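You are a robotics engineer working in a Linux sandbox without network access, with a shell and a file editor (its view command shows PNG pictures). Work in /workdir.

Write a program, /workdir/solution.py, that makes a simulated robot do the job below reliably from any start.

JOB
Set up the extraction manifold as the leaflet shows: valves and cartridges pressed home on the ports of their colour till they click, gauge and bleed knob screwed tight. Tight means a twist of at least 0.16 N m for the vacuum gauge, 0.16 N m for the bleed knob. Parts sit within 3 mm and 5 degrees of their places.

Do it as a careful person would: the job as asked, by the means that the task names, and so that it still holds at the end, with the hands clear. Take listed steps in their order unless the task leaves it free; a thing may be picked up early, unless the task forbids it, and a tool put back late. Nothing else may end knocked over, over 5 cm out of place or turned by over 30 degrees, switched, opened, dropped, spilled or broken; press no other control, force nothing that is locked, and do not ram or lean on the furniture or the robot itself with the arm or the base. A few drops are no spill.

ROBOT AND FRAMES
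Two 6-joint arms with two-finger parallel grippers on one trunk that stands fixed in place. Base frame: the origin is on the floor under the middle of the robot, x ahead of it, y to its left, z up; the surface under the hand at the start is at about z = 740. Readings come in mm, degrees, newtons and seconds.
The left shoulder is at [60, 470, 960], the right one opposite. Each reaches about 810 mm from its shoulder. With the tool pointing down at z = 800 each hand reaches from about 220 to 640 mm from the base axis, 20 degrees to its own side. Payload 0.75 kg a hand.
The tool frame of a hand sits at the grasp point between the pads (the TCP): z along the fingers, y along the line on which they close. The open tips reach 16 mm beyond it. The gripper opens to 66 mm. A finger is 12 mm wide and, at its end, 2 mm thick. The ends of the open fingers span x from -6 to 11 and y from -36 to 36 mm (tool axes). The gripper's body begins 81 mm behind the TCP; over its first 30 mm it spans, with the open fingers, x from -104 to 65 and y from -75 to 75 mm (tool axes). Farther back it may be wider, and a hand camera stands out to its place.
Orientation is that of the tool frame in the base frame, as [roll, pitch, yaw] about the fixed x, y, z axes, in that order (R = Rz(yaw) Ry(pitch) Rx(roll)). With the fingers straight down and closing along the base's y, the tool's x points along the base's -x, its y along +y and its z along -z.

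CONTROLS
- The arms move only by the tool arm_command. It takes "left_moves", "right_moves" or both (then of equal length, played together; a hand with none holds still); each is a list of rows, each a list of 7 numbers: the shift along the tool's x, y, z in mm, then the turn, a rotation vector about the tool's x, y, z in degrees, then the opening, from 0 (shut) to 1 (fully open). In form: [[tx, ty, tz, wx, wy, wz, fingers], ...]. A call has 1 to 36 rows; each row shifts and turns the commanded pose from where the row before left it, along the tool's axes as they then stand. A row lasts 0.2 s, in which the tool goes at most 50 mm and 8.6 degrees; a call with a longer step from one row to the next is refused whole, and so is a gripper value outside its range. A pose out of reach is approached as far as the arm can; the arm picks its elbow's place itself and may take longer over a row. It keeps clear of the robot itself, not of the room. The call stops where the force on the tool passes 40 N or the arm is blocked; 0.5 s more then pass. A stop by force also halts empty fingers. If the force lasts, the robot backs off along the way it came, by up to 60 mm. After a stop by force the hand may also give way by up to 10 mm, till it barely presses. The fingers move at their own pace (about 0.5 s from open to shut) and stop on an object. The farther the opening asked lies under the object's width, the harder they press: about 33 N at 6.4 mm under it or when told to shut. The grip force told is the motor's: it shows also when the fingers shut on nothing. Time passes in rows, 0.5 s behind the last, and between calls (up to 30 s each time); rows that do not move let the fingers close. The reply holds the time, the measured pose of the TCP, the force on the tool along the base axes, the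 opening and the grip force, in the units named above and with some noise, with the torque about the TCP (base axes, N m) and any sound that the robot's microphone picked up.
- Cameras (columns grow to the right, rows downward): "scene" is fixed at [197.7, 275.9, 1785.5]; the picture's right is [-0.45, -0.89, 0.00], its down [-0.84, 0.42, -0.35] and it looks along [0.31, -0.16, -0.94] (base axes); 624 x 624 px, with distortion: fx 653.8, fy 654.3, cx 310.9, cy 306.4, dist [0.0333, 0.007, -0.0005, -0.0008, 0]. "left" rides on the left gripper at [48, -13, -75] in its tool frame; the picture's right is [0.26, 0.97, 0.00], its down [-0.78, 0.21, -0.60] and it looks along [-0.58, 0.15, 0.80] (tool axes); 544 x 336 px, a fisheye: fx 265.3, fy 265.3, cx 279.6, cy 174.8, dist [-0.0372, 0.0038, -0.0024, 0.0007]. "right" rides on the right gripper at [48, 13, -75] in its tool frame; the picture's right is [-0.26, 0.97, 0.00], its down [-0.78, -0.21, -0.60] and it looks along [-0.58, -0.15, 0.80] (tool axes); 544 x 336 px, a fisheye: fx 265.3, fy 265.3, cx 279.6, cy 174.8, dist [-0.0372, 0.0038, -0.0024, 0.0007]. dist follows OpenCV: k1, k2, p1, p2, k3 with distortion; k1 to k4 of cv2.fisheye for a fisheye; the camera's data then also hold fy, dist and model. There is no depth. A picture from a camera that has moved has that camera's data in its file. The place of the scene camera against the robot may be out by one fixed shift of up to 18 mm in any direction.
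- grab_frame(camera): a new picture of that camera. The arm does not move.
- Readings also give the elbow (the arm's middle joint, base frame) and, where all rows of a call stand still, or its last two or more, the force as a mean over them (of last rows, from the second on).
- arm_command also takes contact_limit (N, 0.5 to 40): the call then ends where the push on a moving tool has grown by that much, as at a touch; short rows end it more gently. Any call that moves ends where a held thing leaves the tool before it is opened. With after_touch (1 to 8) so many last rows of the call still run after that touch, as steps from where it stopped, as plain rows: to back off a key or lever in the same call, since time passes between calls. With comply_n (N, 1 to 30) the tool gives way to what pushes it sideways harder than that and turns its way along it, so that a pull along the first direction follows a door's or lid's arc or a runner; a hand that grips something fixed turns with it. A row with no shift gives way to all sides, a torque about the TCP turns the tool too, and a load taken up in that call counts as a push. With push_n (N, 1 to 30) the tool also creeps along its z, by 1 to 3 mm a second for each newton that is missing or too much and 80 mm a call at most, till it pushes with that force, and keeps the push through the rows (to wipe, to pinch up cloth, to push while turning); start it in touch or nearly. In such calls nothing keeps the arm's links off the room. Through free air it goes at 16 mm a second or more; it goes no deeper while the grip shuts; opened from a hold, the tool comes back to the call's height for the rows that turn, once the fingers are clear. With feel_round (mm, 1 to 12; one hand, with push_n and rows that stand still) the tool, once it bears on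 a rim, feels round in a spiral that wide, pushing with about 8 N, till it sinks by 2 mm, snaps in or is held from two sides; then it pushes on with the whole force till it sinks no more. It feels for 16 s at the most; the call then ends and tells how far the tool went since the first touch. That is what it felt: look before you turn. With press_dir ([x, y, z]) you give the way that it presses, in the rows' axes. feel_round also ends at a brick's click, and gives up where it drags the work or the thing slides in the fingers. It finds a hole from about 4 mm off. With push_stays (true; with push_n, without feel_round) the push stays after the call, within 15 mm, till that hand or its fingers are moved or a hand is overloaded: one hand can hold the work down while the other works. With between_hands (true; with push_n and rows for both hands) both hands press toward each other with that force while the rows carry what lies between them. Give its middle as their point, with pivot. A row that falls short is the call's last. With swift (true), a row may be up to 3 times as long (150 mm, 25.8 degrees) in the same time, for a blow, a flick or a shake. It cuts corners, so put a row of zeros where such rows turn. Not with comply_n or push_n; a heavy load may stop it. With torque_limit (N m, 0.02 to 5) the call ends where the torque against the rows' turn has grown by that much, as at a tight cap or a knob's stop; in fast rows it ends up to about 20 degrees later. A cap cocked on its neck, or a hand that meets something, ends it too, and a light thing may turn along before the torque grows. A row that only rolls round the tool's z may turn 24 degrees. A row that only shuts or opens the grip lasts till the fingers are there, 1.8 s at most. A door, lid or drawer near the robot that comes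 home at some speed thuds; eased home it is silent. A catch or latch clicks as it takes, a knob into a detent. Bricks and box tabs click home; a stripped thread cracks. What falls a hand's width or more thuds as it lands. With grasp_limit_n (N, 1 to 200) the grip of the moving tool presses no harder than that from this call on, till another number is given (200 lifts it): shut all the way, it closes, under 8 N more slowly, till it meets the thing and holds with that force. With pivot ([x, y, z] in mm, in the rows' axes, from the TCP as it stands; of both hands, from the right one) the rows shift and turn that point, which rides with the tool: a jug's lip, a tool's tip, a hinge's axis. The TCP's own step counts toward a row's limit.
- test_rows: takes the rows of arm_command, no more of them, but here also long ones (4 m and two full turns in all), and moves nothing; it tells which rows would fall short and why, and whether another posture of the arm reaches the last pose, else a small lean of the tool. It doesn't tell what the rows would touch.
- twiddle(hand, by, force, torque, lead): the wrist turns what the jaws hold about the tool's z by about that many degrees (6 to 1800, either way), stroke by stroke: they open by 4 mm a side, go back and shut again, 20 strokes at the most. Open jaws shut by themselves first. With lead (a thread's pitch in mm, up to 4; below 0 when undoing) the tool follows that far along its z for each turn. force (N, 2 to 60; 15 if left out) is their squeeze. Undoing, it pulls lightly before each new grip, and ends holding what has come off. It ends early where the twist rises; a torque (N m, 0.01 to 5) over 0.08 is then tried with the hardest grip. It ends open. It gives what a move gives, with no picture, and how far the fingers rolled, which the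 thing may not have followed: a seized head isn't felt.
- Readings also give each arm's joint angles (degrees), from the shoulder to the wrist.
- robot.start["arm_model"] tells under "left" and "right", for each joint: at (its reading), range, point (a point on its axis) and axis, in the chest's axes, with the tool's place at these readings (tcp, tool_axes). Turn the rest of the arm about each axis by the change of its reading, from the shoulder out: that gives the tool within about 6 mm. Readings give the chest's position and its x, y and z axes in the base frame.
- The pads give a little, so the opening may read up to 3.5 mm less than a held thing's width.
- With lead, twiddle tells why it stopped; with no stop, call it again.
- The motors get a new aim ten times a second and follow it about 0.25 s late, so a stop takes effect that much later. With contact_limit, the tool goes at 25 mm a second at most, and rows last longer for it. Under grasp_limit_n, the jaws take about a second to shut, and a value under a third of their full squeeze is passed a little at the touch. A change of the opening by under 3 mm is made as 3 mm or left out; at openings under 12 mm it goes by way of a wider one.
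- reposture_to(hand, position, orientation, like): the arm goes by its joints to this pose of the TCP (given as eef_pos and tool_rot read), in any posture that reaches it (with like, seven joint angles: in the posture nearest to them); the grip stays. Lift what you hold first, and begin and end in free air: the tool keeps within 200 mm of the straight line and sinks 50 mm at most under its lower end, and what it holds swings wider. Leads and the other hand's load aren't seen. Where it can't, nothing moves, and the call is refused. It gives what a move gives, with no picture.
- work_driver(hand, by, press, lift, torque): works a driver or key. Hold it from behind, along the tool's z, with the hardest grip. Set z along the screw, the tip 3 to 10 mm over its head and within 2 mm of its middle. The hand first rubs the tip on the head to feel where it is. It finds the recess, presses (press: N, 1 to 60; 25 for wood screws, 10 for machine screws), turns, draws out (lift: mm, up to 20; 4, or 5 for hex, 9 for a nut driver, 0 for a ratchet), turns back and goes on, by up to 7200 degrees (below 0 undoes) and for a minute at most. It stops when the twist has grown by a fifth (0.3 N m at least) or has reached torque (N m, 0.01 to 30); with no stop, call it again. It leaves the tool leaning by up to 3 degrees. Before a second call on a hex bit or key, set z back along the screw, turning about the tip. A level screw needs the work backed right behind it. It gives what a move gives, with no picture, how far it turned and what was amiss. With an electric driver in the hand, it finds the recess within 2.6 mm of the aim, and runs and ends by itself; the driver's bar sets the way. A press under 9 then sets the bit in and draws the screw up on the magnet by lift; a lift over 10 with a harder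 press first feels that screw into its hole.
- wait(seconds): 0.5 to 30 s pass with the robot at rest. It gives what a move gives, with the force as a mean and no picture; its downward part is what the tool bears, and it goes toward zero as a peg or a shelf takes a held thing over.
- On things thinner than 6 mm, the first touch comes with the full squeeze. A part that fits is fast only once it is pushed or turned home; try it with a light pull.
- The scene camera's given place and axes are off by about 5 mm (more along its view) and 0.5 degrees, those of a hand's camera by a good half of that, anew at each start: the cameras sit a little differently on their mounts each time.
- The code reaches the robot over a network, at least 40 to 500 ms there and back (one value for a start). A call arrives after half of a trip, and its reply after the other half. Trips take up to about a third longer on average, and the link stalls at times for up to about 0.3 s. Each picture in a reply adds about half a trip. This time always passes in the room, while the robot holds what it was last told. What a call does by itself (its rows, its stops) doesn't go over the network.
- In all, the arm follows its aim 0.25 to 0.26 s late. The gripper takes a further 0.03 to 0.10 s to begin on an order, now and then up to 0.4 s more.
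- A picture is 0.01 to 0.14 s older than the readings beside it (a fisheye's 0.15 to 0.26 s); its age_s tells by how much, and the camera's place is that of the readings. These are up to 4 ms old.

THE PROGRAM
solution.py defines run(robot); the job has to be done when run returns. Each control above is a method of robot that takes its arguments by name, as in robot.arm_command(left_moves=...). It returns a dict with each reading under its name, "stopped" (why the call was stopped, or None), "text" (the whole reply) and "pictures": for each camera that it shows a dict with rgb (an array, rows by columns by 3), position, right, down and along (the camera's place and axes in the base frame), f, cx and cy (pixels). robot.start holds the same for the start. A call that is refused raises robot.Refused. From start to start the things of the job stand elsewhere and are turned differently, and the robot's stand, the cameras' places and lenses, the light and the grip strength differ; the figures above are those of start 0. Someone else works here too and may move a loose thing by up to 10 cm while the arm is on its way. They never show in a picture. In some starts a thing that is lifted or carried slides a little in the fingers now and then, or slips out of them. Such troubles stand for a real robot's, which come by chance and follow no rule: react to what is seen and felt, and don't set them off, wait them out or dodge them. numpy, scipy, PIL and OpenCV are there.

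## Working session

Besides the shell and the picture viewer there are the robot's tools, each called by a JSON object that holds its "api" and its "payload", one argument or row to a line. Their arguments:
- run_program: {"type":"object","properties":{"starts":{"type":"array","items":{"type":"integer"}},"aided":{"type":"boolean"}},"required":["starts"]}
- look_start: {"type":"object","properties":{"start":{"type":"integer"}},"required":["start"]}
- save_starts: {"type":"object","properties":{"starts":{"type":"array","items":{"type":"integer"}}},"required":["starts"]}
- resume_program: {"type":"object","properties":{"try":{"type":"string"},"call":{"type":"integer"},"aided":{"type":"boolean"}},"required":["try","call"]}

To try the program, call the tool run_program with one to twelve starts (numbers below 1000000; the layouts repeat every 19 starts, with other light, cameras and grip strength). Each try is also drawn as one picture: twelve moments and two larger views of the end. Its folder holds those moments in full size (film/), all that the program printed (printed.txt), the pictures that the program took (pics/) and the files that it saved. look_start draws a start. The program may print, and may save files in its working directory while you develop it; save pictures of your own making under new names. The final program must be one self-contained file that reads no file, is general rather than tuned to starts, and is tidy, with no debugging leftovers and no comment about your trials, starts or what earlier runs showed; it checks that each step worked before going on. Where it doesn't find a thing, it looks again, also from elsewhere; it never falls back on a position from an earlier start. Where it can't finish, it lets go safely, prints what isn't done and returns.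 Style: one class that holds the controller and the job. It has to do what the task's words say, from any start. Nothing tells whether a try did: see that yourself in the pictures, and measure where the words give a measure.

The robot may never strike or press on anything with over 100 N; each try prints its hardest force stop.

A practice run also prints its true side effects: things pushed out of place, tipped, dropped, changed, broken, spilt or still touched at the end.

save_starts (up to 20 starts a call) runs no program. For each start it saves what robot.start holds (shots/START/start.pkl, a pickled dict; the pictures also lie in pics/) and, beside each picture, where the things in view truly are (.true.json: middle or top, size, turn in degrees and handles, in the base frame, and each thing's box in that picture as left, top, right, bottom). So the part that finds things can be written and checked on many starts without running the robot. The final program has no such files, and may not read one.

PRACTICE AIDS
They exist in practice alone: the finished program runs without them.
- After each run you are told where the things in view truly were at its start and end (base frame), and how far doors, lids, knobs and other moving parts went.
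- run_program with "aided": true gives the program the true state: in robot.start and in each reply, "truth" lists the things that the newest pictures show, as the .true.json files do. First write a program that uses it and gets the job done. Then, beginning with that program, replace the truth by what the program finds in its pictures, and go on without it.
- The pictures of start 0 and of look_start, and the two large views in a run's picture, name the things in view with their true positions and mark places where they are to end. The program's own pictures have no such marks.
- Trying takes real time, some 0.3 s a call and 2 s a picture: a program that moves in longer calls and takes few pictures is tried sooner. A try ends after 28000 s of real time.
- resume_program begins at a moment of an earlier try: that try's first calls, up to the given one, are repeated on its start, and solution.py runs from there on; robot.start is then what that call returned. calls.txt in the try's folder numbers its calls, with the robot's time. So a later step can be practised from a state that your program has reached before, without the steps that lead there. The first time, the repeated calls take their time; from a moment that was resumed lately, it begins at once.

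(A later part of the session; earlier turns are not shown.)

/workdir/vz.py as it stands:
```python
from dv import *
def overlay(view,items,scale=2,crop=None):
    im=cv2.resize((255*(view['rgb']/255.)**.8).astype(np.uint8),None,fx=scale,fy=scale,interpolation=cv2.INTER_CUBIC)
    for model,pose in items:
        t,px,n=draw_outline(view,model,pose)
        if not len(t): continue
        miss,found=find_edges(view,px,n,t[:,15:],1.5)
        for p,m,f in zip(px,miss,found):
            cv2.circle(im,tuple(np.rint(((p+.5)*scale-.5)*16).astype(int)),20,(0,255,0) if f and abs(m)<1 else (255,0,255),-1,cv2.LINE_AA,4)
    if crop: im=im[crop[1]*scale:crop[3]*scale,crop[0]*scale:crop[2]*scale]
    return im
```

```bash
cd /workdir && ls && wc -l p_*.py build.py dv.py vz.py xbase.py t16.py && cat build.py && cat p_geom.py p_cam.py
```

```text
G.pkl
ba.py
build.py
dv.py
fits.pkl
lag.pkl
lib.py
m_dev.py
mounts.pkl
old
p_cam.py
p_core.py
p_fit.py
p_geom.py
p_hand.py
p_things.py
pics
runs
shots
solution.py
start0
t1.py
t10.py
t11.py
t12.py
t13.py
t14.py
t15.py
t16.py
t2.py
t3.py
t4.py
t5.py
t6.py
t7.py
t8.py
t9.py
t_ortho.py
v
vz.py
xbase.py
   64 p_cam.py
  188 p_core.py
  213 p_fit.py
  140 p_geom.py
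   67 p_hand.py
   93 p_things.py
    5 build.py
   76 dv.py
   11 vz.py
   42 xbase.py
   25 t16.py
  924 total
import sys
parts=['p_geom','p_cam','p_fit','p_hand','p_things','p_core']+[p for p in('p_move','p_job') if __import__('os').path.exists(p+'.py')]
src=''.join(open(p+'.py').read() for p in parts)
open('lib.py','w').write(src)
if len(sys.argv)>1: open('solution.py','w').write(src+''.join(open(p).read() for p in sys.argv[1:] if p!='final'))
import itertools

import cv2
import numpy as np
from scipy.spatial.transform import Rotation

UP = np.array([0.0, 0.0, 1.0])
TABLE = 740.0


# ---------------------------------------------------------------- poses (4 x 4, mm)

def unit(v):
    v = np.asarray(v, float)
    return v / np.maximum(np.linalg.norm(v, axis=-1, keepdims=True), 1e-12)


def frame(place=(0, 0, 0), axes=np.eye(3)):
    pose = np.eye(4)
    pose[:3, :3], pose[:3, 3] = axes, place
    return pose


def turn(vector):
    return cv2.Rodrigues(np.asarray(vector, float))[0]


def turn_of(axes):
    return Rotation.from_matrix(axes[:3, :3]).as_rotvec()


def upright(place, yaw=0.0):
    return frame(place, turn(UP * np.radians(yaw)))


def yaw_of(pose):
    return float(np.degrees(np.arctan2(pose[1, 0], pose[0, 0])))


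def wrap(angle, period=360.0):
    return (angle + period / 2) % period - period / 2


def inverse(pose):
    return frame(-pose[:3, :3].T @ pose[:3, 3], pose[:3, :3].T)


def carry(pose, points):
    return np.asarray(points, float) @ pose[:3, :3].T + pose[:3, 3]


def shifted(pose, by):
    return frame(by) @ pose


def twisted(pose, twist, about):
    """The pose shifted by twist[:3] and turned by twist[3:] round a point."""
    axes = turn(twist[3:])
    return frame(about + twist[:3] - axes @ about, axes) @ pose


def gap_between(a, b):
    """The twist that takes pose a to pose b, round a's origin."""
    return np.r_[b[:3, 3] - a[:3, 3], turn_of(b[:3, :3] @ a[:3, :3].T)]


def nudged(pose, twist):
    """The pose moved by a twist given in its own axes."""
    return pose @ frame(twist[:3], turn(twist[3:]))


def lever(a, b):
    """Takes a twist round pose a's origin to the same twist round pose b's origin."""
    matrix = np.eye(6)
    matrix[:3, 3:] = np.cross(np.eye(3), b[:3, 3] - a[:3, 3]).T
    return matrix


def spin(pose):
    """Takes a twist in the pose's own axes to the outer axes."""
    return np.kron(np.eye(2), pose[:3, :3])


def blend(a, b, share):
    return twisted(a, gap_between(a, b) * share, a[:3, 3])


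def tool_pose(place, heading, lean):
    """A tool with a level closing line that leans from straight down toward a heading."""
    heading, lean = np.radians([heading, lean])
    z = np.array([np.sin(lean) * np.cos(heading), np.sin(lean) * np.sin(heading), -np.cos(lean)])
    y = np.array([-np.sin(heading), np.cos(heading), 0.0])
    return frame(place, np.stack([np.cross(y, z), y, z], 1))


def square_up(axes):
    u, _, v = np.linalg.svd(np.asarray(axes, float))
    return u @ v


def doubt(shift, turn_degrees):
    """Covariance of a twist with independent shifts (mm) and turns."""
    return np.diag(np.r_[np.broadcast_to(shift, 3), np.radians(np.broadcast_to(turn_degrees, 3))] ** 2 + 1e-12)


# ---------------------------------------------------------------- an arm's joints (radians)

def make_chain(model, chest):
    real = [0, 1, 3, 4, 5, 6]
    points = carry(chest, np.array(model["point"])[real])
    tool = chest @ frame(model["tcp"], square_up(np.array(model["tool_axes"]).T))
    return {"real": real, "at": np.radians(model["at"])[real], "range": np.radians(model["range"])[real],
            "points": points, "axes": unit(np.array(model["axis"])[real]) @ chest[:3, :3].T, "tool": tool,
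            "shoulder": points[1], "wrist": carry(inverse(tool), points[4]),
            "span": np.linalg.norm(points[2] - points[1]) + np.linalg.norm(points[4] - points[2])}


def forward(chain, joints):
    """The tool's pose and its twist for a turn of each joint."""
    pose, axes, points = np.eye(4), [], []
    for axis, point, angle in zip(chain["axes"], chain["points"], joints - chain["at"]):
        axes.append(pose[:3, :3] @ axis)
        points.append(carry(pose, point))
        swing = turn(axis * angle)
        pose = pose @ frame(point - swing @ point, swing)
    pose = pose @ chain["tool"]
    return pose, np.vstack([np.cross(axes, pose[:3, 3] - np.array(points)).T, np.transpose(axes)])


def backward(chain, goal, joints):
    """The joints for a pose, nearest to the given ones."""
    scale = np.array([1, 1, 1, 150, 150, 150.0])
    for _ in range(40):
        pose, rates = forward(chain, joints)
        miss, rates = gap_between(pose, goal) * scale, rates * scale[:, None]
        if np.abs(miss).max() < 2e-3:
            break
        step = np.linalg.solve(rates.T @ rates + 4 * np.eye(6), rates.T @ miss)
        joints = joints + step / max(1.0, np.abs(step).max() / 0.3)
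    return joints


# ---------------------------------------------------------------- pictures

def make_view(picture):
    """A picture made ready for measuring: lens, given pose and colours with the cast taken out."""
    rgb = picture["rgb"].astype(np.float32)
    light = rgb.mean(2)
    plain = (light > np.percentile(light, 60)) & (np.ptp(rgb, axis=2) < 0.35 * light) & (light < 250)
    grey = np.median(rgb[plain], 0) if plain.sum() > 500 else rgb.mean((0, 1)) + 1
    axes = square_up(np.stack([picture["right"], picture["down"], picture["along"]], 1))
    return {"image": rgb / grey.astype(np.float32), "rgb": picture["rgb"],
            "pose": frame(picture["position"], axes), "fisheye": picture.get("model") == "fisheye",
            "f": np.array([picture["f"], picture.get("fy", picture["f"])]),
            "centre": np.array([picture["cx"], picture["cy"]]),
            "dist": np.array(picture.get("dist", np.zeros(5)), float),
            "free": np.ones(light.shape, bool)}


def project(view, points):
    """Pixels of points given in the camera's frame."""
    xy, z, k = points[..., :2], points[..., 2:], view["dist"]
    if view["fisheye"]:
        r = np.maximum(np.linalg.norm(xy, axis=-1, keepdims=True), 1e-9)
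        a = np.arctan2(r, z)
        a2 = np.minimum(a * a, 2.5)
        flat = xy / r * a * (1 + a2 * (k[0] + a2 * (k[1] + a2 * (k[2] + a2 * k[3]))))
    else:
        p = xy / np.maximum(z, 1e-3)
        x, y = p[..., 0], p[..., 1]
        r2 = np.minimum(x * x + y * y, 3.0)
        flat = p * (1 + r2 * (k[0] + r2 * (k[1] + r2 * k[4])))[..., None] + np.stack(
            [2 * k[2] * x * y + k[3] * (r2 + 2 * x * x), k[2] * (r2 + 2 * y * y) + 2 * k[3] * x * y], -1)
    return flat * view["f"] + view["centre"]


def sight(view, pixels):
    """Unit rays, in the camera's frame, through pixels."""
    flat = (np.asarray(pixels, float) - view["centre"]) / view["f"]
    guess = flat.copy()
    for _ in range(8):
        if view["fisheye"]:
            a = np.maximum(np.linalg.norm(guess, axis=-1, keepdims=True), 1e-9)
            rays = np.concatenate([guess / a * np.sin(a), np.cos(a)], -1)
        else:
            rays = unit(np.concatenate([guess, np.ones_like(guess[..., :1])], -1))
        guess += flat - (project(view, rays) - view["centre"]) / view["f"]
    return rays


def sample(image, pixels):
    shape = pixels.shape[:-1]
    flat = pixels.reshape(-1, 2).astype(np.float32)
    grid = np.zeros((-(-max(len(flat), 1) // 1024) * 1024, 2), np.float32)
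    grid[:len(flat)] = flat
    values = cv2.remap(image, grid.reshape(-1, 1024, 2), None, cv2.INTER_LINEAR, borderMode=cv2.BORDER_REPLICATE)
    return values.reshape(len(grid), -1)[:len(flat)].reshape(shape + image.shape[2:])


def is_free(view, pixels):
    rows, columns = view["free"].shape
    u, v = np.rint(pixels[..., 0]).astype(int), np.rint(pixels[..., 1]).astype(int)
    inside = (u > 1) & (u < columns - 2) & (v > 1) & (v < rows - 2)
    return inside & view["free"][np.clip(v, 0, rows - 1), np.clip(u, 0, columns - 1)]
```

```bash
cd /workdir && cat p_fit.py p_hand.py
```

```text
# ---------------------------------------------------------------- outlines and their fit to a picture
# An outline is a table of edge points. Columns: place, tangent, outward direction, the normals of two
# faces that must both look at the camera, and the colour step from outside to inside ("tone").

WIDEST = 110  # the farthest that an outline is slid, in pixels


def edge_table(place, tangent, outward, first, second, tone):
    return np.hstack(np.broadcast_arrays(place, unit(tangent), unit(outward), first, second, unit(tone)))


def stroke(a, b, outward, first, second, tone, step=5.0):
    a, b = np.array(a, float), np.array(b, float)
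    count = max(2, int(np.linalg.norm(b - a) / step + 0.37))
    return edge_table(a + np.outer((np.arange(count) + 0.5) / count, b - a), b - a, outward, first, second, tone)


def level_edge(out, side):
    """Outward direction and facing normals of a level edge: any (0), near the camera (1) or far from it (-1)."""
    return (out - 3 * UP, out, out) if side > 0 else (out - side * UP, UP, -out if side else UP)


def circle(x, y, z, radius, tone, side=0, count=24):
    a = (np.arange(count) + 0.5) * 2 * np.pi / count
    out = np.stack([np.cos(a), np.sin(a), 0 * a], 1)
    return edge_table(out * radius + [x, y, z], np.cross(UP, out), *level_edge(out, side), tone)


def oblong(x0, x1, y0, y1, z, tone, side=0, step=5.0):
    corners = np.array([[x0, y0, z], [x1, y0, z], [x1, y1, z], [x0, y1, z]], float)
    return np.vstack([stroke(a, b, *level_edge(unit(np.cross(b - a, UP)), side), tone, step)
                      for a, b in zip(corners, np.roll(corners, -1, 0))])


def posts(x0, x1, y0, y1, z0, z1, tone, step=5.0):
    """The upright edges of a box, where they are part of its silhouette."""
    parts = []
    for x, nx in ((x0, np.array([-1.0, 0, 0])), (x1, np.array([1.0, 0, 0]))):
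        for y, ny in ((y0, np.array([0, -1.0, 0])), (y1, np.array([0, 1.0, 0]))):
            parts += [stroke([x, y, z0], [x, y, z1], nx + ny, s * nx, -s * ny, tone, step) for s in (1, -1)]
    return np.vstack(parts)


def shape(edges, walls=(), boxes=(), drums=(), glass=()):
    """Fixed edges, round walls (x, y, radius, z0, z1, tone) and solids; all but glass ones hide edges."""
    return {"edges": np.vstack(edges), "walls": list(walls), "boxes": list(boxes), "drums": list(drums),
            "glass": list(glass)}


def joined(model, parts):
    """A model with upright parts (model, place) standing in it."""
    whole = {key: list(value) for key, value in model.items()}
    whole["edges"] = np.vstack([model["edges"]] + [part["edges"] + np.r_[at, np.zeros(15)] for part, at in parts])
    for part, (x, y, z) in parts:
        for key in ("walls", "drums"):
            whole[key] += [(a + x, b + y, r, z0 + z, z1 + z, *rest) for a, b, r, z0, z1, *rest in part[key]]
        whole["boxes"] += [tuple(np.array(box) + np.repeat([x, y, z], 2)) for box in part["boxes"]]
    return whole


def hidden(model, eye, points):
    """Which points lie behind one of the model's solids."""
    way = points - eye
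    way = np.where(np.abs(way) < 1e-6, 1e-6, way)
    end = 1 - 1.0 / np.linalg.norm(way, axis=1)
    behind = np.zeros(len(points), bool)
    for box in model["boxes"]:
        low, high = (np.array(box[0::2]) + 0.2 - eye) / way, (np.array(box[1::2]) - 0.2 - eye) / way
        behind |= np.minimum(low, high).max(1).clip(0) < np.minimum(np.maximum(low, high).min(1), end)
    for x, y, radius, z0, z1 in model["drums"]:
        off = eye[:2] - [x, y]
        a, b = (way[:, :2] ** 2).sum(1), way[:, :2] @ off
        root = np.sqrt(np.maximum(b * b - a * (off @ off - (radius - 0.3) ** 2), 0))
        low, high = (z0 + 0.2 - eye[2]) / way[:, 2], (z1 - 0.2 - eye[2]) / way[:, 2]
        enter = np.maximum((-b - root) / a, np.minimum(low, high)).clip(0)
        behind |= enter < np.minimum(np.minimum((-b + root) / a, np.maximum(low, high)), end)
    return behind


def visible_edges(model, eye):
    parts = [model["edges"]]
    for x, y, radius, z0, z1, tone in model["walls"]:
        off = eye[:2] - [x, y]
        distance = np.linalg.norm(off)
        if distance > 1.3 * radius:
            for sign in (1, -1):
                a = np.arctan2(off[1], off[0]) + sign * np.arccos(radius / distance)
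                out = np.array([np.cos(a), np.sin(a), 0])
                foot, face = out * radius + [x, y, 0], np.append(unit(off), 0)
                parts.append(stroke(foot + UP * z0, foot + UP * z1, out, face, face, tone, 2.5))
    table = np.vstack(parts)
    to_eye = unit(eye - table[:, :3])
    table = table[((to_eye * table[:, 9:12]).sum(1) > 0.02) & ((to_eye * table[:, 12:15]).sum(1) > 0.02)]
    return table[~hidden(model, eye, table[:, :3])]


def draw_outline(view, model, pose):
    """The edges that the view should show: their table, pixels and outward directions in the picture."""
    to_camera = inverse(view["pose"]) @ pose
    table = visible_edges(model, inverse(to_camera)[:3, 3])
    pixels, along, out = (project(view, carry(to_camera, table[:, :3] + 0.2 * way))
                          for way in (0, table[:, 3:6], table[:, 6:9]))
    normal = unit((along - pixels)[:, ::-1] * [1, -1])
    normal *= np.sign((normal * (out - pixels)).sum(1))[:, None]
    keep = is_free(view, pixels)
    return table[keep], pixels[keep], normal[keep]


def find_edges(view, pixels, normal, tone, window):
    """How far along each normal the nearest strong step of the wanted tone lies, and if there is one."""
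    steps = np.arange(-window - 1.5, window + 1.6, 0.5)
    line = pixels[:, None] + steps[:, None] * normal[:, None]
    across = normal[:, None, ::-1] * [1, -1]
    level = np.einsum("nkc,nc->nk", sum(sample(view["image"], line + s * across) for s in (-1, 0, 1)) / 3, tone)
    drop = level[:, :-4] - level[:, 4:]
    mid, at = drop[:, 1:-1], steps[3:-3]
    peak = (mid >= drop[:, :-2]) & (mid >= drop[:, 2:]) & (mid > 0.035) & is_free(view, line[:, 3:-3])
    merit = np.where(peak, np.sqrt(np.abs(mid)) * np.exp(-(at / (window + 0.5)) ** 2), 0)
    best, rows = merit.argmax(1), np.arange(len(pixels))
    before, top, after = drop[rows, best], drop[rows, best + 1], drop[rows, best + 2]
    return at[best] + 0.25 * (after - before) / np.maximum(2 * top - before - after, 1e-6), merit.max(1) > 0


def pixel_rates(view, pose, points):
    """Change of each point's pixel for a twist of the pose round its origin (n x 2 x 6)."""
    to_camera, world = inverse(view["pose"]), carry(pose, points)
    pixels = project(view, carry(to_camera, world))
    slide = np.stack([project(view, carry(to_camera, world + 0.05 * way)) - pixels for way in np.eye(3)], 2) / 0.05
    return np.concatenate([slide, np.cross((world - pose[:3, 3])[:, None], slide)], 2)


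def agreement(view, tone, way):
    """A padded map of how well each pixel's surroundings show a step of this tone in one of 16 directions."""
    maps = view.setdefault("maps", {})
    if tone not in maps:
        dy, dx = np.gradient(cv2.GaussianBlur(view["image"] @ np.float32(tone), (0, 0), 1.0))
        weight = view["free"] / (np.hypot(dx, dy) + 0.012)
        maps[tone] = dx * weight, dy * weight
    if (tone, way) not in maps:
        angle = way * np.pi / 8
        agree = np.maximum(-maps[tone][0] * np.cos(angle) - maps[tone][1] * np.sin(angle), 0)
        maps[tone, way] = np.pad((255 * agree ** 4).astype(np.uint16), WIDEST)
    return maps[tone, way]


def search(view, model, guesses, radius):
    """Slides each guess's outline over the picture; gives (score, guess, pixel shift), best first."""
    results, radius = [], int(min(radius, WIDEST))
    for guess in guesses:
        table, pixels, normal = draw_outline(view, model, guess)
        if len(table) < 8:
            continue
        total = np.zeros((2 * radius + 1, 2 * radius + 1), np.uint16)
        chosen = np.unique(np.linspace(0, len(table) - 1, 150).astype(int))
        ways = np.rint(np.arctan2(normal[chosen, 1], normal[chosen, 0]) * 8 / np.pi).astype(int) % 16
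        corners = np.rint(pixels[chosen]).astype(int) + WIDEST - radius
        for tone, way, (u, v) in zip(table[chosen, 15:].tolist(), ways.tolist(), corners.tolist()):
            total += agreement(view, tuple(tone), way)[v:v + 2 * radius + 1, u:u + 2 * radius + 1]
        v, u = np.unravel_index(total.argmax(), total.shape)
        results.append((total[v, u] / 255 / (len(chosen) + 12), guess, np.array([u, v], float) - radius))
    return sorted(results, key=lambda result: -result[0])


def fit(view, model, centre, prior, guess, shift):
    """Fits a pose to the picture's edges, from a shifted guess. Gives it with its covariance and its support."""
    pose, hold = guess, np.linalg.inv(prior)
    table, pixels, _ = draw_outline(view, model, guess)
    for _ in range(3):
        rates = pixel_rates(view, pose, table[:, :3]).reshape(-1, 6)
        miss = (pixels + shift - project(view, carry(inverse(view["pose"]) @ pose, table[:, :3]))).ravel()
        trust = 3.0 / (len(table) + 1)
        step = np.linalg.solve(trust * rates.T @ rates + hold, trust * rates.T @ miss + hold @ gap_between(pose, centre))
        pose = twisted(pose, step, pose[:3, 3])
    for window in (6, 5, 4, 3, 2, 1.5, 1.5):
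        table, pixels, normal = draw_outline(view, model, pose)
        if len(table) < 8:
            return None
        miss, found = find_edges(view, pixels, normal, table[:, 15:], window)
        rates = np.einsum("nk,nkj->nj", normal, pixel_rates(view, pose, table[:, :3]))
        back, step = gap_between(pose, centre), np.zeros(6)
        for scale in (window / 2, window / 3, window / 4):
            weight = found / (1 + ((miss - rates @ step) / max(scale, 0.6)) ** 2) ** 2 / max(scale, 1.2) ** 2
            evidence = rates.T @ (rates * weight[:, None])
            step = np.linalg.solve(evidence + hold, rates.T @ (weight * miss) + hold @ back)
        pose = twisted(pose, step, pose[:3, 3])
    good, away = found & (np.abs(miss - rates @ step) < 1.0), gap_between(pose, centre)
    return {"pose": pose, "doubt": np.linalg.inv(evidence + hold), "share": good.mean(), "count": int(good.sum()),
            "surprise": away @ hold @ away}


def best_fit(fits):
    return max(filter(None, fits), key=lambda one: one["count"] * one["share"] - 0.5 * one["surprise"], default=None)


def locate(view, model, centre, prior):
    """Tries the shapes that the outline may have under the prior, and fits the most promising ones."""
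    points = draw_outline(view, model, centre)[0][:, :3]
    if len(points) < 8:
        return None
    root = np.linalg.cholesky(prior)
    moves = pixel_rates(view, centre, points) @ root
    _, sizes, ways = np.linalg.svd((moves - moves.mean(0)).reshape(-1, 6) / np.sqrt(len(points)), full_matrices=False)
    pitch = 2.5
    while np.prod(2 * np.rint(2.5 * sizes / pitch) + 1) > 300:
        pitch *= 1.15
    grids = [np.arange(-n, n + 1) * pitch / max(size, 1e-6) for size, n in zip(sizes, np.rint(2.5 * sizes / pitch))]
    guesses = [twisted(centre, root @ ways.T @ sigmas, centre[:3, 3])
               for sigmas in itertools.product(*grids) if np.linalg.norm(sigmas) < 3.6]
    ranked = search(view, model, guesses, 3.2 * np.linalg.norm(moves.mean(0), 2) + 2)
    return best_fit(fit(view, model, centre, prior, guess, shift)
                    for _, guess, shift in ranked[:4] + [(0, centre, np.zeros(2))])


# ---------------------------------------------------------------- the gripper (tool frame; y counts outward from a pad)

FULL_GAP = 66.0
FINGER = [[(0.5, 0, 17), (8.7, 0, 17), (0.5, 2.7, 17), (8.2, 2.7, 17), (-20.2, 5.1, -36), (20, 4.5, -30),
           (15, 16, -15), (-14, 19, -25), (18, 20, -30)],
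          [(-20.2, 5.1, -36), (20, 4.5, -30), (18, 20, -30), (-14, 19, -25), (-33, 8, -56), (30, 6, -46),
           (30, 24, -47), (-33, 26, -56), (32, 7, -55), (32, 25, -56), (26, 5, -39), (26, 22, -41)],
          [(x, y, z) for x in (-21, 21) for y in (6, 32) for z in (-56, -81)]]
BODY = [(-30, 30, -75, 75, -125, -81), (-104, -30, -26, 26, -135, -81), (35, 68, -30, 30, -100, -66),
        (-38, 38, -38, 38, -215, -125)]


def finger_points(points, side, gap):
    return (np.array(points, float) + [0, gap / 2, 0]) * [1, side, 1]


def finger_outline(gap):
    edges = []
    for side in (1, -1):
        a, b, c, d, e, f = finger_points([(8.69, 0.1, 17), (0.49, 0.1, 17), (-2.53, 0.33, 14), (-20.16, 5.1, -36),
                                          (8.64, 2.64, 15), (14.49, 15.13, -14)], side, gap)
        inner, front = np.array([0, -side, 0.1]), np.array([1, 0, -1.0])
        edges += [stroke(a, b, [0, -side, 1], inner, inner, DARK, 1.5),
                  stroke(c, d, [-1, -side, 0], inner, inner, DARK, 2.5),
                  stroke(e, f, [1, side, 1], front, front, DARK, 2.0)]
    return shape(edges)


def blank_out(view, points, margin=2):
    """Takes the convex hull of points (camera frame) out of the view's usable area."""
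    mask = np.zeros(view["free"].shape, np.uint8)
    hull = cv2.convexHull(np.rint(project(view, points).clip(-2000, 2000)).astype(np.int32))
    cv2.fillConvexPoly(mask, hull, 1)
    cv2.polylines(mask, [hull], True, 1, 2 * margin + 1)
    view["free"] = view["free"] & (mask == 0)
    view.pop("maps", None)


def hull_points(corners, pitch):
    """Points along all lines between the corners."""
    corners = np.array(corners, float)
    lines = [np.linspace(a, b, 2 + int(np.linalg.norm(b - a) / pitch)) for a, b in itertools.combinations(corners, 2)]
    points = np.vstack(lines)
    return points[np.unique(np.rint(points / pitch), axis=0, return_index=True)[1]]


def box_corners(box):
    return list(itertools.product(box[0:2], box[2:4], box[4:6]))


FINGER_CLOUD = np.vstack([np.vstack([piece, hull_points(piece, pitch)]) for piece, pitch in zip(FINGER, (5, 10, 14))])
BODY_CLOUD = np.vstack([np.vstack([box_corners(box), hull_points(box_corners(box), 22)]) for box in BODY])


def hand_points(gap):
    return np.vstack([finger_points(FINGER_CLOUD, 1, gap), finger_points(FINGER_CLOUD, -1, gap), BODY_CLOUD])


def distance_to(model, points):
    """The least distance from points (in the model's frame) to its solids; below zero inside."""
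    beyond = [np.abs(points - np.reshape(box, (3, 2)).mean(1)) - np.diff(np.reshape(box, (3, 2)))[:, 0] / 2
              for box in model["boxes"] + model["glass"]]
    beyond += [np.stack([np.hypot(points[:, 0] - x, points[:, 1] - y) - radius,
                         np.abs(points[:, 2] - (z0 + z1) / 2) - (z1 - z0) / 2], 1) for x, y, radius, z0, z1 in model["drums"]]
    return min((np.linalg.norm(out.clip(0), axis=1) + np.minimum(out.max(1), 0)).min() for out in beyond)
```

```bash
cd /workdir && cat p_things.py p_core.py
```

```text
# ---------------------------------------------------------------- the kit (origin in the middle of each foot, z up)

LIGHT, DARK = (1, 1, 1), (-1, -1, -1)
HUES = {"red": (1, -0.55, -0.45), "yellow": (0.55, 0.35, -0.9), "green": (-0.9, 0.85, 0.05), "blue": (-0.7, -0.25, 0.95)}
ON_WHITE = {"red": (-0.3, -1, -1), "yellow": (-0.1, -0.35, -1), "green": (-1, -0.5, -0.85), "blue": (-1, -0.7, -0.15)}
BRASS = HUES["yellow"]
PORTS = {"red": -75.0, "yellow": -35.0, "green": 35.0, "blue": 75.0}
ROW = (-69.0, -23.0, 23.0, 69.0)
RIM, BLOCK_TOP, STUD_TOP, LID_TOP, RACK_TOP = 104.0, 47.3, 58.0, 19.0, 30.0
STUDS = {"knob": (143.5, -33.6, 3.55), "gauge": (143.5, 33.4, 4.4)}


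def opposite(tone):
    return tuple(-value for value in tone)


def dark_slab(x0, x1, y0, y1, top):
    sides = (x0, x1, y0, y1)
    return shape([oblong(*sides, top, DARK, -1), oblong(*sides, 0, DARK, 1), oblong(*sides, top, LIGHT, 1),
                  posts(*sides, 0, top, DARK)], boxes=[(*sides, 0, top)])


def tank_shape():
    outer, inner, block = (-108, 108, -48.2, 48.2), (-100, 100, -40.2, 40.2), (108, 166.8, -49.6, 49.6)
    edges = [oblong(*outer, RIM, DARK, -1), oblong(*outer, RIM - 1.9, DARK, 1), oblong(*inner, RIM, LIGHT, 1),
             oblong(*inner, RIM - 1.9, LIGHT, -1), oblong(*block, BLOCK_TOP, DARK, -1), oblong(*block, 0, DARK, 1),
             posts(*block, 0, BLOCK_TOP, DARK)]
    for x, y, radius in STUDS.values():
        edges += [circle(x, y, STUD_TOP, radius, BRASS, -1, 14), circle(x, y, BLOCK_TOP, radius, BRASS, 1, 14)]
    studs = [(*stud, BLOCK_TOP, STUD_TOP) for stud in STUDS.values()]
    glass = [(-108, -100, -48, 48, 0, RIM), (100, 108, -48, 48, 0, RIM), (-108, 108, -48, -40, 0, RIM),
             (-108, 108, 40, 48, 0, RIM)]
    return shape(edges, [(*stud, BRASS) for stud in studs], [(*block, 0, BLOCK_TOP)], studs, glass)


def rack_shape():
    edges = [oblong(-98, 98, -38, 38, RACK_TOP, LIGHT)] + [circle(x, 0, RACK_TOP - 1.5, 11.6, DARK) for x in PORTS.values()]
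    return shape(edges, drums=[(0, 0, 5.5, RACK_TOP, 82), (0, 0, 8.5, 64, 82)], glass=[(-98, 98, -38, 38, 0, RACK_TOP)])


def lid_shape():
    handle = (-6.4, 6.4, -24.5, 24.5)
    edges = [oblong(-111, 111, -51, 51, LID_TOP, LIGHT), oblong(*handle, 40.3, DARK, -1),
             oblong(*handle, LID_TOP, DARK, 1), posts(*handle, LID_TOP, 40.3, DARK)]
    for colour, x in PORTS.items():
        edges += [circle(x, 0, LID_TOP, 13.25, ON_WHITE[colour]), circle(x, 0, LID_TOP, 4.5, opposite(ON_WHITE[colour]), 0, 10)]
    return shape(edges, boxes=[(*handle, LID_TOP, 40), (-111, 111, -51, 51, 8, LID_TOP)])


def vial_shape():
    edges = [circle(0, 0, 72, 10.8, DARK, -1), circle(0, 0, 45.8, 10.9, LIGHT, 1), circle(0, 0, 58.3, 10.9, DARK, 1),
             circle(0, 0, 0, 10.8, DARK, 1)]
    return shape(edges, [(0, 0, 10.85, 58.3, 72, DARK), (0, 0, 10.85, 1, 45.8, DARK)], drums=[(0, 0, 11, 0, 72)])


def valve_shape(colour):
    hue = HUES[colour]
    edges = [circle(0, 0, 31, 8.2, hue, -1, 20), circle(0, 0, 31, 8.2, LIGHT, 1, 20), circle(0, 0, 31, 2.64, DARK, 0, 8),
             circle(0, 0, 10.3, 8.2, hue, 1, 20)]
    return shape(edges, [(0, 0, 8.2, 10.3, 31, hue)], drums=[(0, 0, 8.3, 9, 31)])


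def cartridge_shape(colour):
    hue = HUES[colour]
    edges = [circle(0, 0, 75, 10.4, LIGHT), circle(0, 0, 75, 5.9, DARK, 0, 16), circle(0, 0, 33.2, 7.8, hue, 1, 20),
             circle(0, 0, 63.8, 7.8, opposite(hue), 1, 20)]
    return shape(edges, [(0, 0, 7.8, 33.2, 63.8, hue)], drums=[(0, 0, 7.8, 9, 75), (0, 0, 10.4, 73, 75)])


def gauge_shape():
    edges = [circle(0, 0, 33, 19.3, LIGHT, 0, 40), circle(0, 0, 33, 2.0, DARK, 0, 8)]
    edges += [stroke([3, 0.7 * s, 33], [13, 0.7 * s, 33], [0, s, 0], UP, UP, ON_WHITE["red"], 1.5) for s in (1, -1)]
    return shape(edges, drums=[(0, 0, 22, 10, 33)])


def knob_shape():
    return shape([circle(0, 0, 19, 12.6, BRASS, -1, 32), circle(0, 0, 0, 12.6, BRASS, 1, 32)],
                 [(0, 0, 12.8, 0, 19, BRASS)], drums=[(0, 0, 13, 0, 19)])


def kit():
    """Every thing's shape, and for those packed in a holder, the holder and the place in it."""
    things = {"tank": tank_shape(), "rack": rack_shape(), "lid": lid_shape(), "gauge": gauge_shape(), "knob": knob_shape(),
              "stand": dark_slab(-95.3, 95.3, -20.8, 20.8, 17.7), "tray": dark_slab(-90, 90, -47.2, 47.2, 17.6)}
    packed = {}
    for number, (x, valve, cartridge) in enumerate(zip(ROW, ("yellow", "blue", "red", "green"), ("green", "red", "blue", "yellow"))):
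        for name, model, holder, at in ((f"vial {number + 1}", vial_shape(), "stand", (x, 0, 6)),
                                        (f"{valve} valve", valve_shape(valve), "tray", (x, -25, 9)),
                                        (f"{cartridge} cartridge", cartridge_shape(cartridge), "tray", (x, 25, 9))):
            things[name], packed[name] = model, (holder, at)
    return things, packed


# ---------------------------------------------------------------- the controller and the job

HANDS = ("left", "right")
SIDE = {"left": 1, "right": -1}


class Trouble(Exception):
    """A step did not go as planned."""


class ManifoldJob:
    """Keeps one estimate of arms, cameras and things, moves the arms by it and does the leaflet's steps."""

    def __init__(self, robot):
        self.robot, self.now, self.heard = robot, robot.start, ""
        self.shapes, self.packed = kit()
        self.nodes, self.spread, self.arms = {}, np.zeros((0, 0)), {}
        chest = frame(self.now["chest position"], square_up(np.transpose(self.now["chest axes"])))
        for hand in HANDS:
            chain = make_chain(self.now["arm_model"][hand], chest)
            read = self.read_pose(hand)
            given = inverse(read) @ make_view(self.now["pictures"][hand])["pose"]
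            self.arms[hand] = {"chain": chain, "joints": chain["at"], "seen at": chain["at"], "given": given,
                               "command": shifted(read, 5 * UP), "opening": 1.0, "offsets": np.zeros(6),
                               "trim": np.zeros(6), "slot": self.new_slot(np.diag(np.radians([0.9, 0.7, 0.9, 2.3, 2, 2.3]) ** 2))}
            about = lever(frame(chain["shoulder"]), np.eye(4))
            self.add(hand + " base", None, np.eye(4), about @ doubt(2.5, 0.3) @ about.T)
            self.add(hand, hand + " base", np.eye(4), doubt(0.8, 0.25))
            self.add(hand + " camera", hand, given, doubt(3.2, 0.3))
        self.add("scene camera", None, make_view(self.now["pictures"]["scene"])["pose"], doubt(10, 0.5))
        self.take_in(self.now)

    # ------------------------------------------------------------ the estimate: a tree of poses with one covariance

    def new_slot(self, spread):
        size = len(self.spread)
        self.spread = np.pad(self.spread, (0, 6))
        self.spread[size:, size:] = spread
        return slice(size, size + 6)

    def add(self, name, parent, local, spread):
        """Puts a thing at a pose on its parent, forgetting what was known about it."""
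        slot = self.nodes[name]["slot"] if name in self.nodes else self.new_slot(spread)
        self.spread[slot], self.spread[:, slot] = 0, 0
        self.spread[slot, slot] = spread
        self.nodes[name] = {"parent": parent, "local": local, "slot": slot}

    def loosen(self, name, spread):
        slot = self.nodes[name]["slot"]
        self.spread[slot, slot] += spread

    def trace(self, name):
        """A node's pose, and its twist for each error in the estimate."""
        if name is None:
            return np.eye(4), np.zeros((6, len(self.spread)))
        node = self.nodes[name]
        pose, rates = self.trace(node["parent"])
        if name in self.arms:
            arm = self.arms[name]
            link, joint_rates = forward(arm["chain"], arm["joints"] + arm["offsets"])
            rates = lever(pose, pose @ link) @ rates
            rates[:, arm["slot"]] += spin(pose) @ joint_rates
            pose = pose @ link
        rates = lever(pose, pose @ node["local"]) @ rates
        pose = pose @ node["local"]
        rates[:, node["slot"]] += spin(pose)
        return pose, rates

    def pose(self, name):
        return self.trace(name)[0]

    def relation(self, name, other):
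        """Both poses, and the twist of the first against the other for each error in the estimate."""
        (pose, rates), (base, base_rates) = self.trace(name), self.trace(other)
        return pose, base, rates - lever(base, pose) @ base_rates

    def hand_to(self, name, parent, spread):
        """From now on the thing rides with another parent."""
        pose, base, link = self.relation(name, parent)
        node, change = self.nodes[name], np.eye(len(self.spread))
        change[node["slot"]] = spin(pose).T @ link
        self.spread = change @ self.spread @ change.T
        node["parent"], node["local"] = parent, inverse(base) @ pose
        self.loosen(name, spread)

    def correct(self, change):
        for node in self.nodes.values():
            node["local"] = nudged(node["local"], change[node["slot"]])
        for arm in self.arms.values():
            arm["offsets"] = arm["offsets"] + change[arm["slot"]]

    def children(self, parent):
        return [name for name, node in self.nodes.items() if node["parent"] == parent and name in self.shapes]

    def held(self, hand):
        return next(iter(self.children(hand)), None)

    # ------------------------------------------------------------ looking

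    def snap(self, camera):
        """A new picture, with the fingers masked and the arm's joints brought up to its moment."""
        view = make_view(self.robot.grab_frame(camera=camera)["pictures"][camera])
        view["camera"] = camera + " camera"
        if camera in self.arms:
            arm, slot = self.arms[camera], self.nodes[camera]["slot"]
            arm["joints"] = backward(arm["chain"], view["pose"] @ inverse(arm["given"]), arm["joints"])
            keep = 0.97 * np.exp(-np.linalg.norm(arm["joints"] - arm["seen at"]) / np.radians(60))
            arm["seen at"] = arm["joints"]
            self.nodes[camera]["local"] = blend(np.eye(4), self.nodes[camera]["local"], keep)
            self.spread[slot] *= keep
            self.spread[:, slot] *= keep
            self.loosen(camera, (1 - keep ** 2) * doubt(0.8, 0.25))
            view["free"] = cv2.erode(cv2.blur(view["rgb"].max(2), (3, 3)), np.ones((7, 7), np.uint8)) > 3
            view["lens"] = view["free"]
            to_camera = inverse(self.nodes[view["camera"]]["local"])
            for side, piece in itertools.product((1, -1), FINGER):
                blank_out(view, carry(to_camera, finger_points(hull_points(piece, 20), side, self.gap(camera))))
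                blank_out(view, carry(to_camera, finger_points(piece, side, self.gap(camera))))
        return view

    def outline(self, name):
        """A thing's shape with all that stands in it."""
        inside = [(self.outline(child), self.nodes[child]["local"][:3, 3]) for child in self.children(name)
                  if name in ("stand", "tray")]
        return joined(self.shapes[name], inside)

    def measure(self, view, name, least=0.6, model=None):
        """Fits a thing's outline in a view and, if enough of it is found, corrects the estimate."""
        model = model or self.outline(name)
        pose, view["pose"], link = self.relation(name, view["camera"])
        prior = link @ self.spread @ link.T + (doubt(0.08, 0.04) if view["fisheye"] else doubt(1.0, 0.2))
        found = locate(view, model, pose, prior)
        if found is None or found["share"] < least or found["count"] < 14 or found["surprise"] > 45:
            return False
        gain = self.spread @ link.T @ np.linalg.inv(prior)
        seen = inverse(view["pose"]) @ found["pose"]
        for _ in range(3 if view["fisheye"] else 1):
            self.correct(gain @ gap_between(self.pose(name), self.pose(view["camera"]) @ seen))
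        self.spread -= gain @ (prior - found["doubt"]) @ gain.T
        self.spread = (self.spread + self.spread.T) / 2
        return True

    def sight_fingers(self, hand):
        """Finds where the hand's camera truly sits, from the fingers in its picture."""
        view = self.snap(hand)
        view["free"] = view["lens"]
        return self.measure(view, hand, 0.8, finger_outline(self.gap(hand)))

    def find(self, view, name, hand):
        """Searches the scene picture for a thing, all over the table within a hand's reach."""
        view["pose"] = self.pose(view["camera"])
        model = joined(self.shapes[name], [(self.shapes[part], at) for part, (holder, at) in self.packed.items()
                                           if holder == name and self.nodes.get(part, {"parent": name})["parent"] == name])
        shoulder = self.arms[hand]["chain"]["shoulder"]
        places = [(x, y, TABLE) for x in np.arange(260, 900, 110) for y in np.arange(-715, 720, 110)
                  if np.hypot(x - shoulder[0], y - shoulder[1]) < 820 and SIDE[hand] * y < 640]
        yaws = {"knob": [0], "gauge": [0], "rack": range(-180, 0, 5), "stand": range(-180, 0, 5)}.get(name, range(-180, 180, 5))
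        reach = 85 * view["f"][0] / np.linalg.norm(view["pose"][:3, 3] - [500, 0, TABLE])
        ranked = search(view, model, [upright(place, yaw) for place in places for yaw in yaws], reach)
        prior, fits = doubt([60, 60, 8], [0.5, 0.5, 6]), []
        for _, guess, shift in ranked[:12]:
            fits.append(fit(view, model, guess, prior, guess, shift))
        found = best_fit(fits)
        if found is None or found["share"] < 0.55:
            return False
        eye, at = view["pose"][:3, 3], found["pose"][:3, 3]
        at = eye + (at - eye) * (TABLE - eye[2]) / (at[2] - eye[2])
        self.add(name, None, upright(at, yaw_of(found["pose"])), doubt([20, 20, 0.3], [0.1, 0.1, 4]))
        for part, (holder, at) in self.packed.items():
            if holder == name and part not in self.nodes:
                self.add(part, name, frame(at), doubt([0.3, 0.3, 0.1], 0.4))
        return self.measure(view, name, 0.5)

    # ------------------------------------------------------------ readings

    def read_pose(self, hand):
        return frame(self.now[hand + "_eef_pos"], Rotation.from_euler("xyz", self.now[hand + "_tool_rot"], degrees=True).as_matrix())

    def gap(self, hand):
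        return self.now[hand + "_finger_gap"]

    def take_in(self, reply):
        self.now = reply
        self.heard += reply["text"]
        for hand, arm in self.arms.items():
            arm["joints"] = backward(arm["chain"], self.read_pose(hand), np.radians(reply[hand + "_joint angles"])[arm["chain"]["real"]])
```

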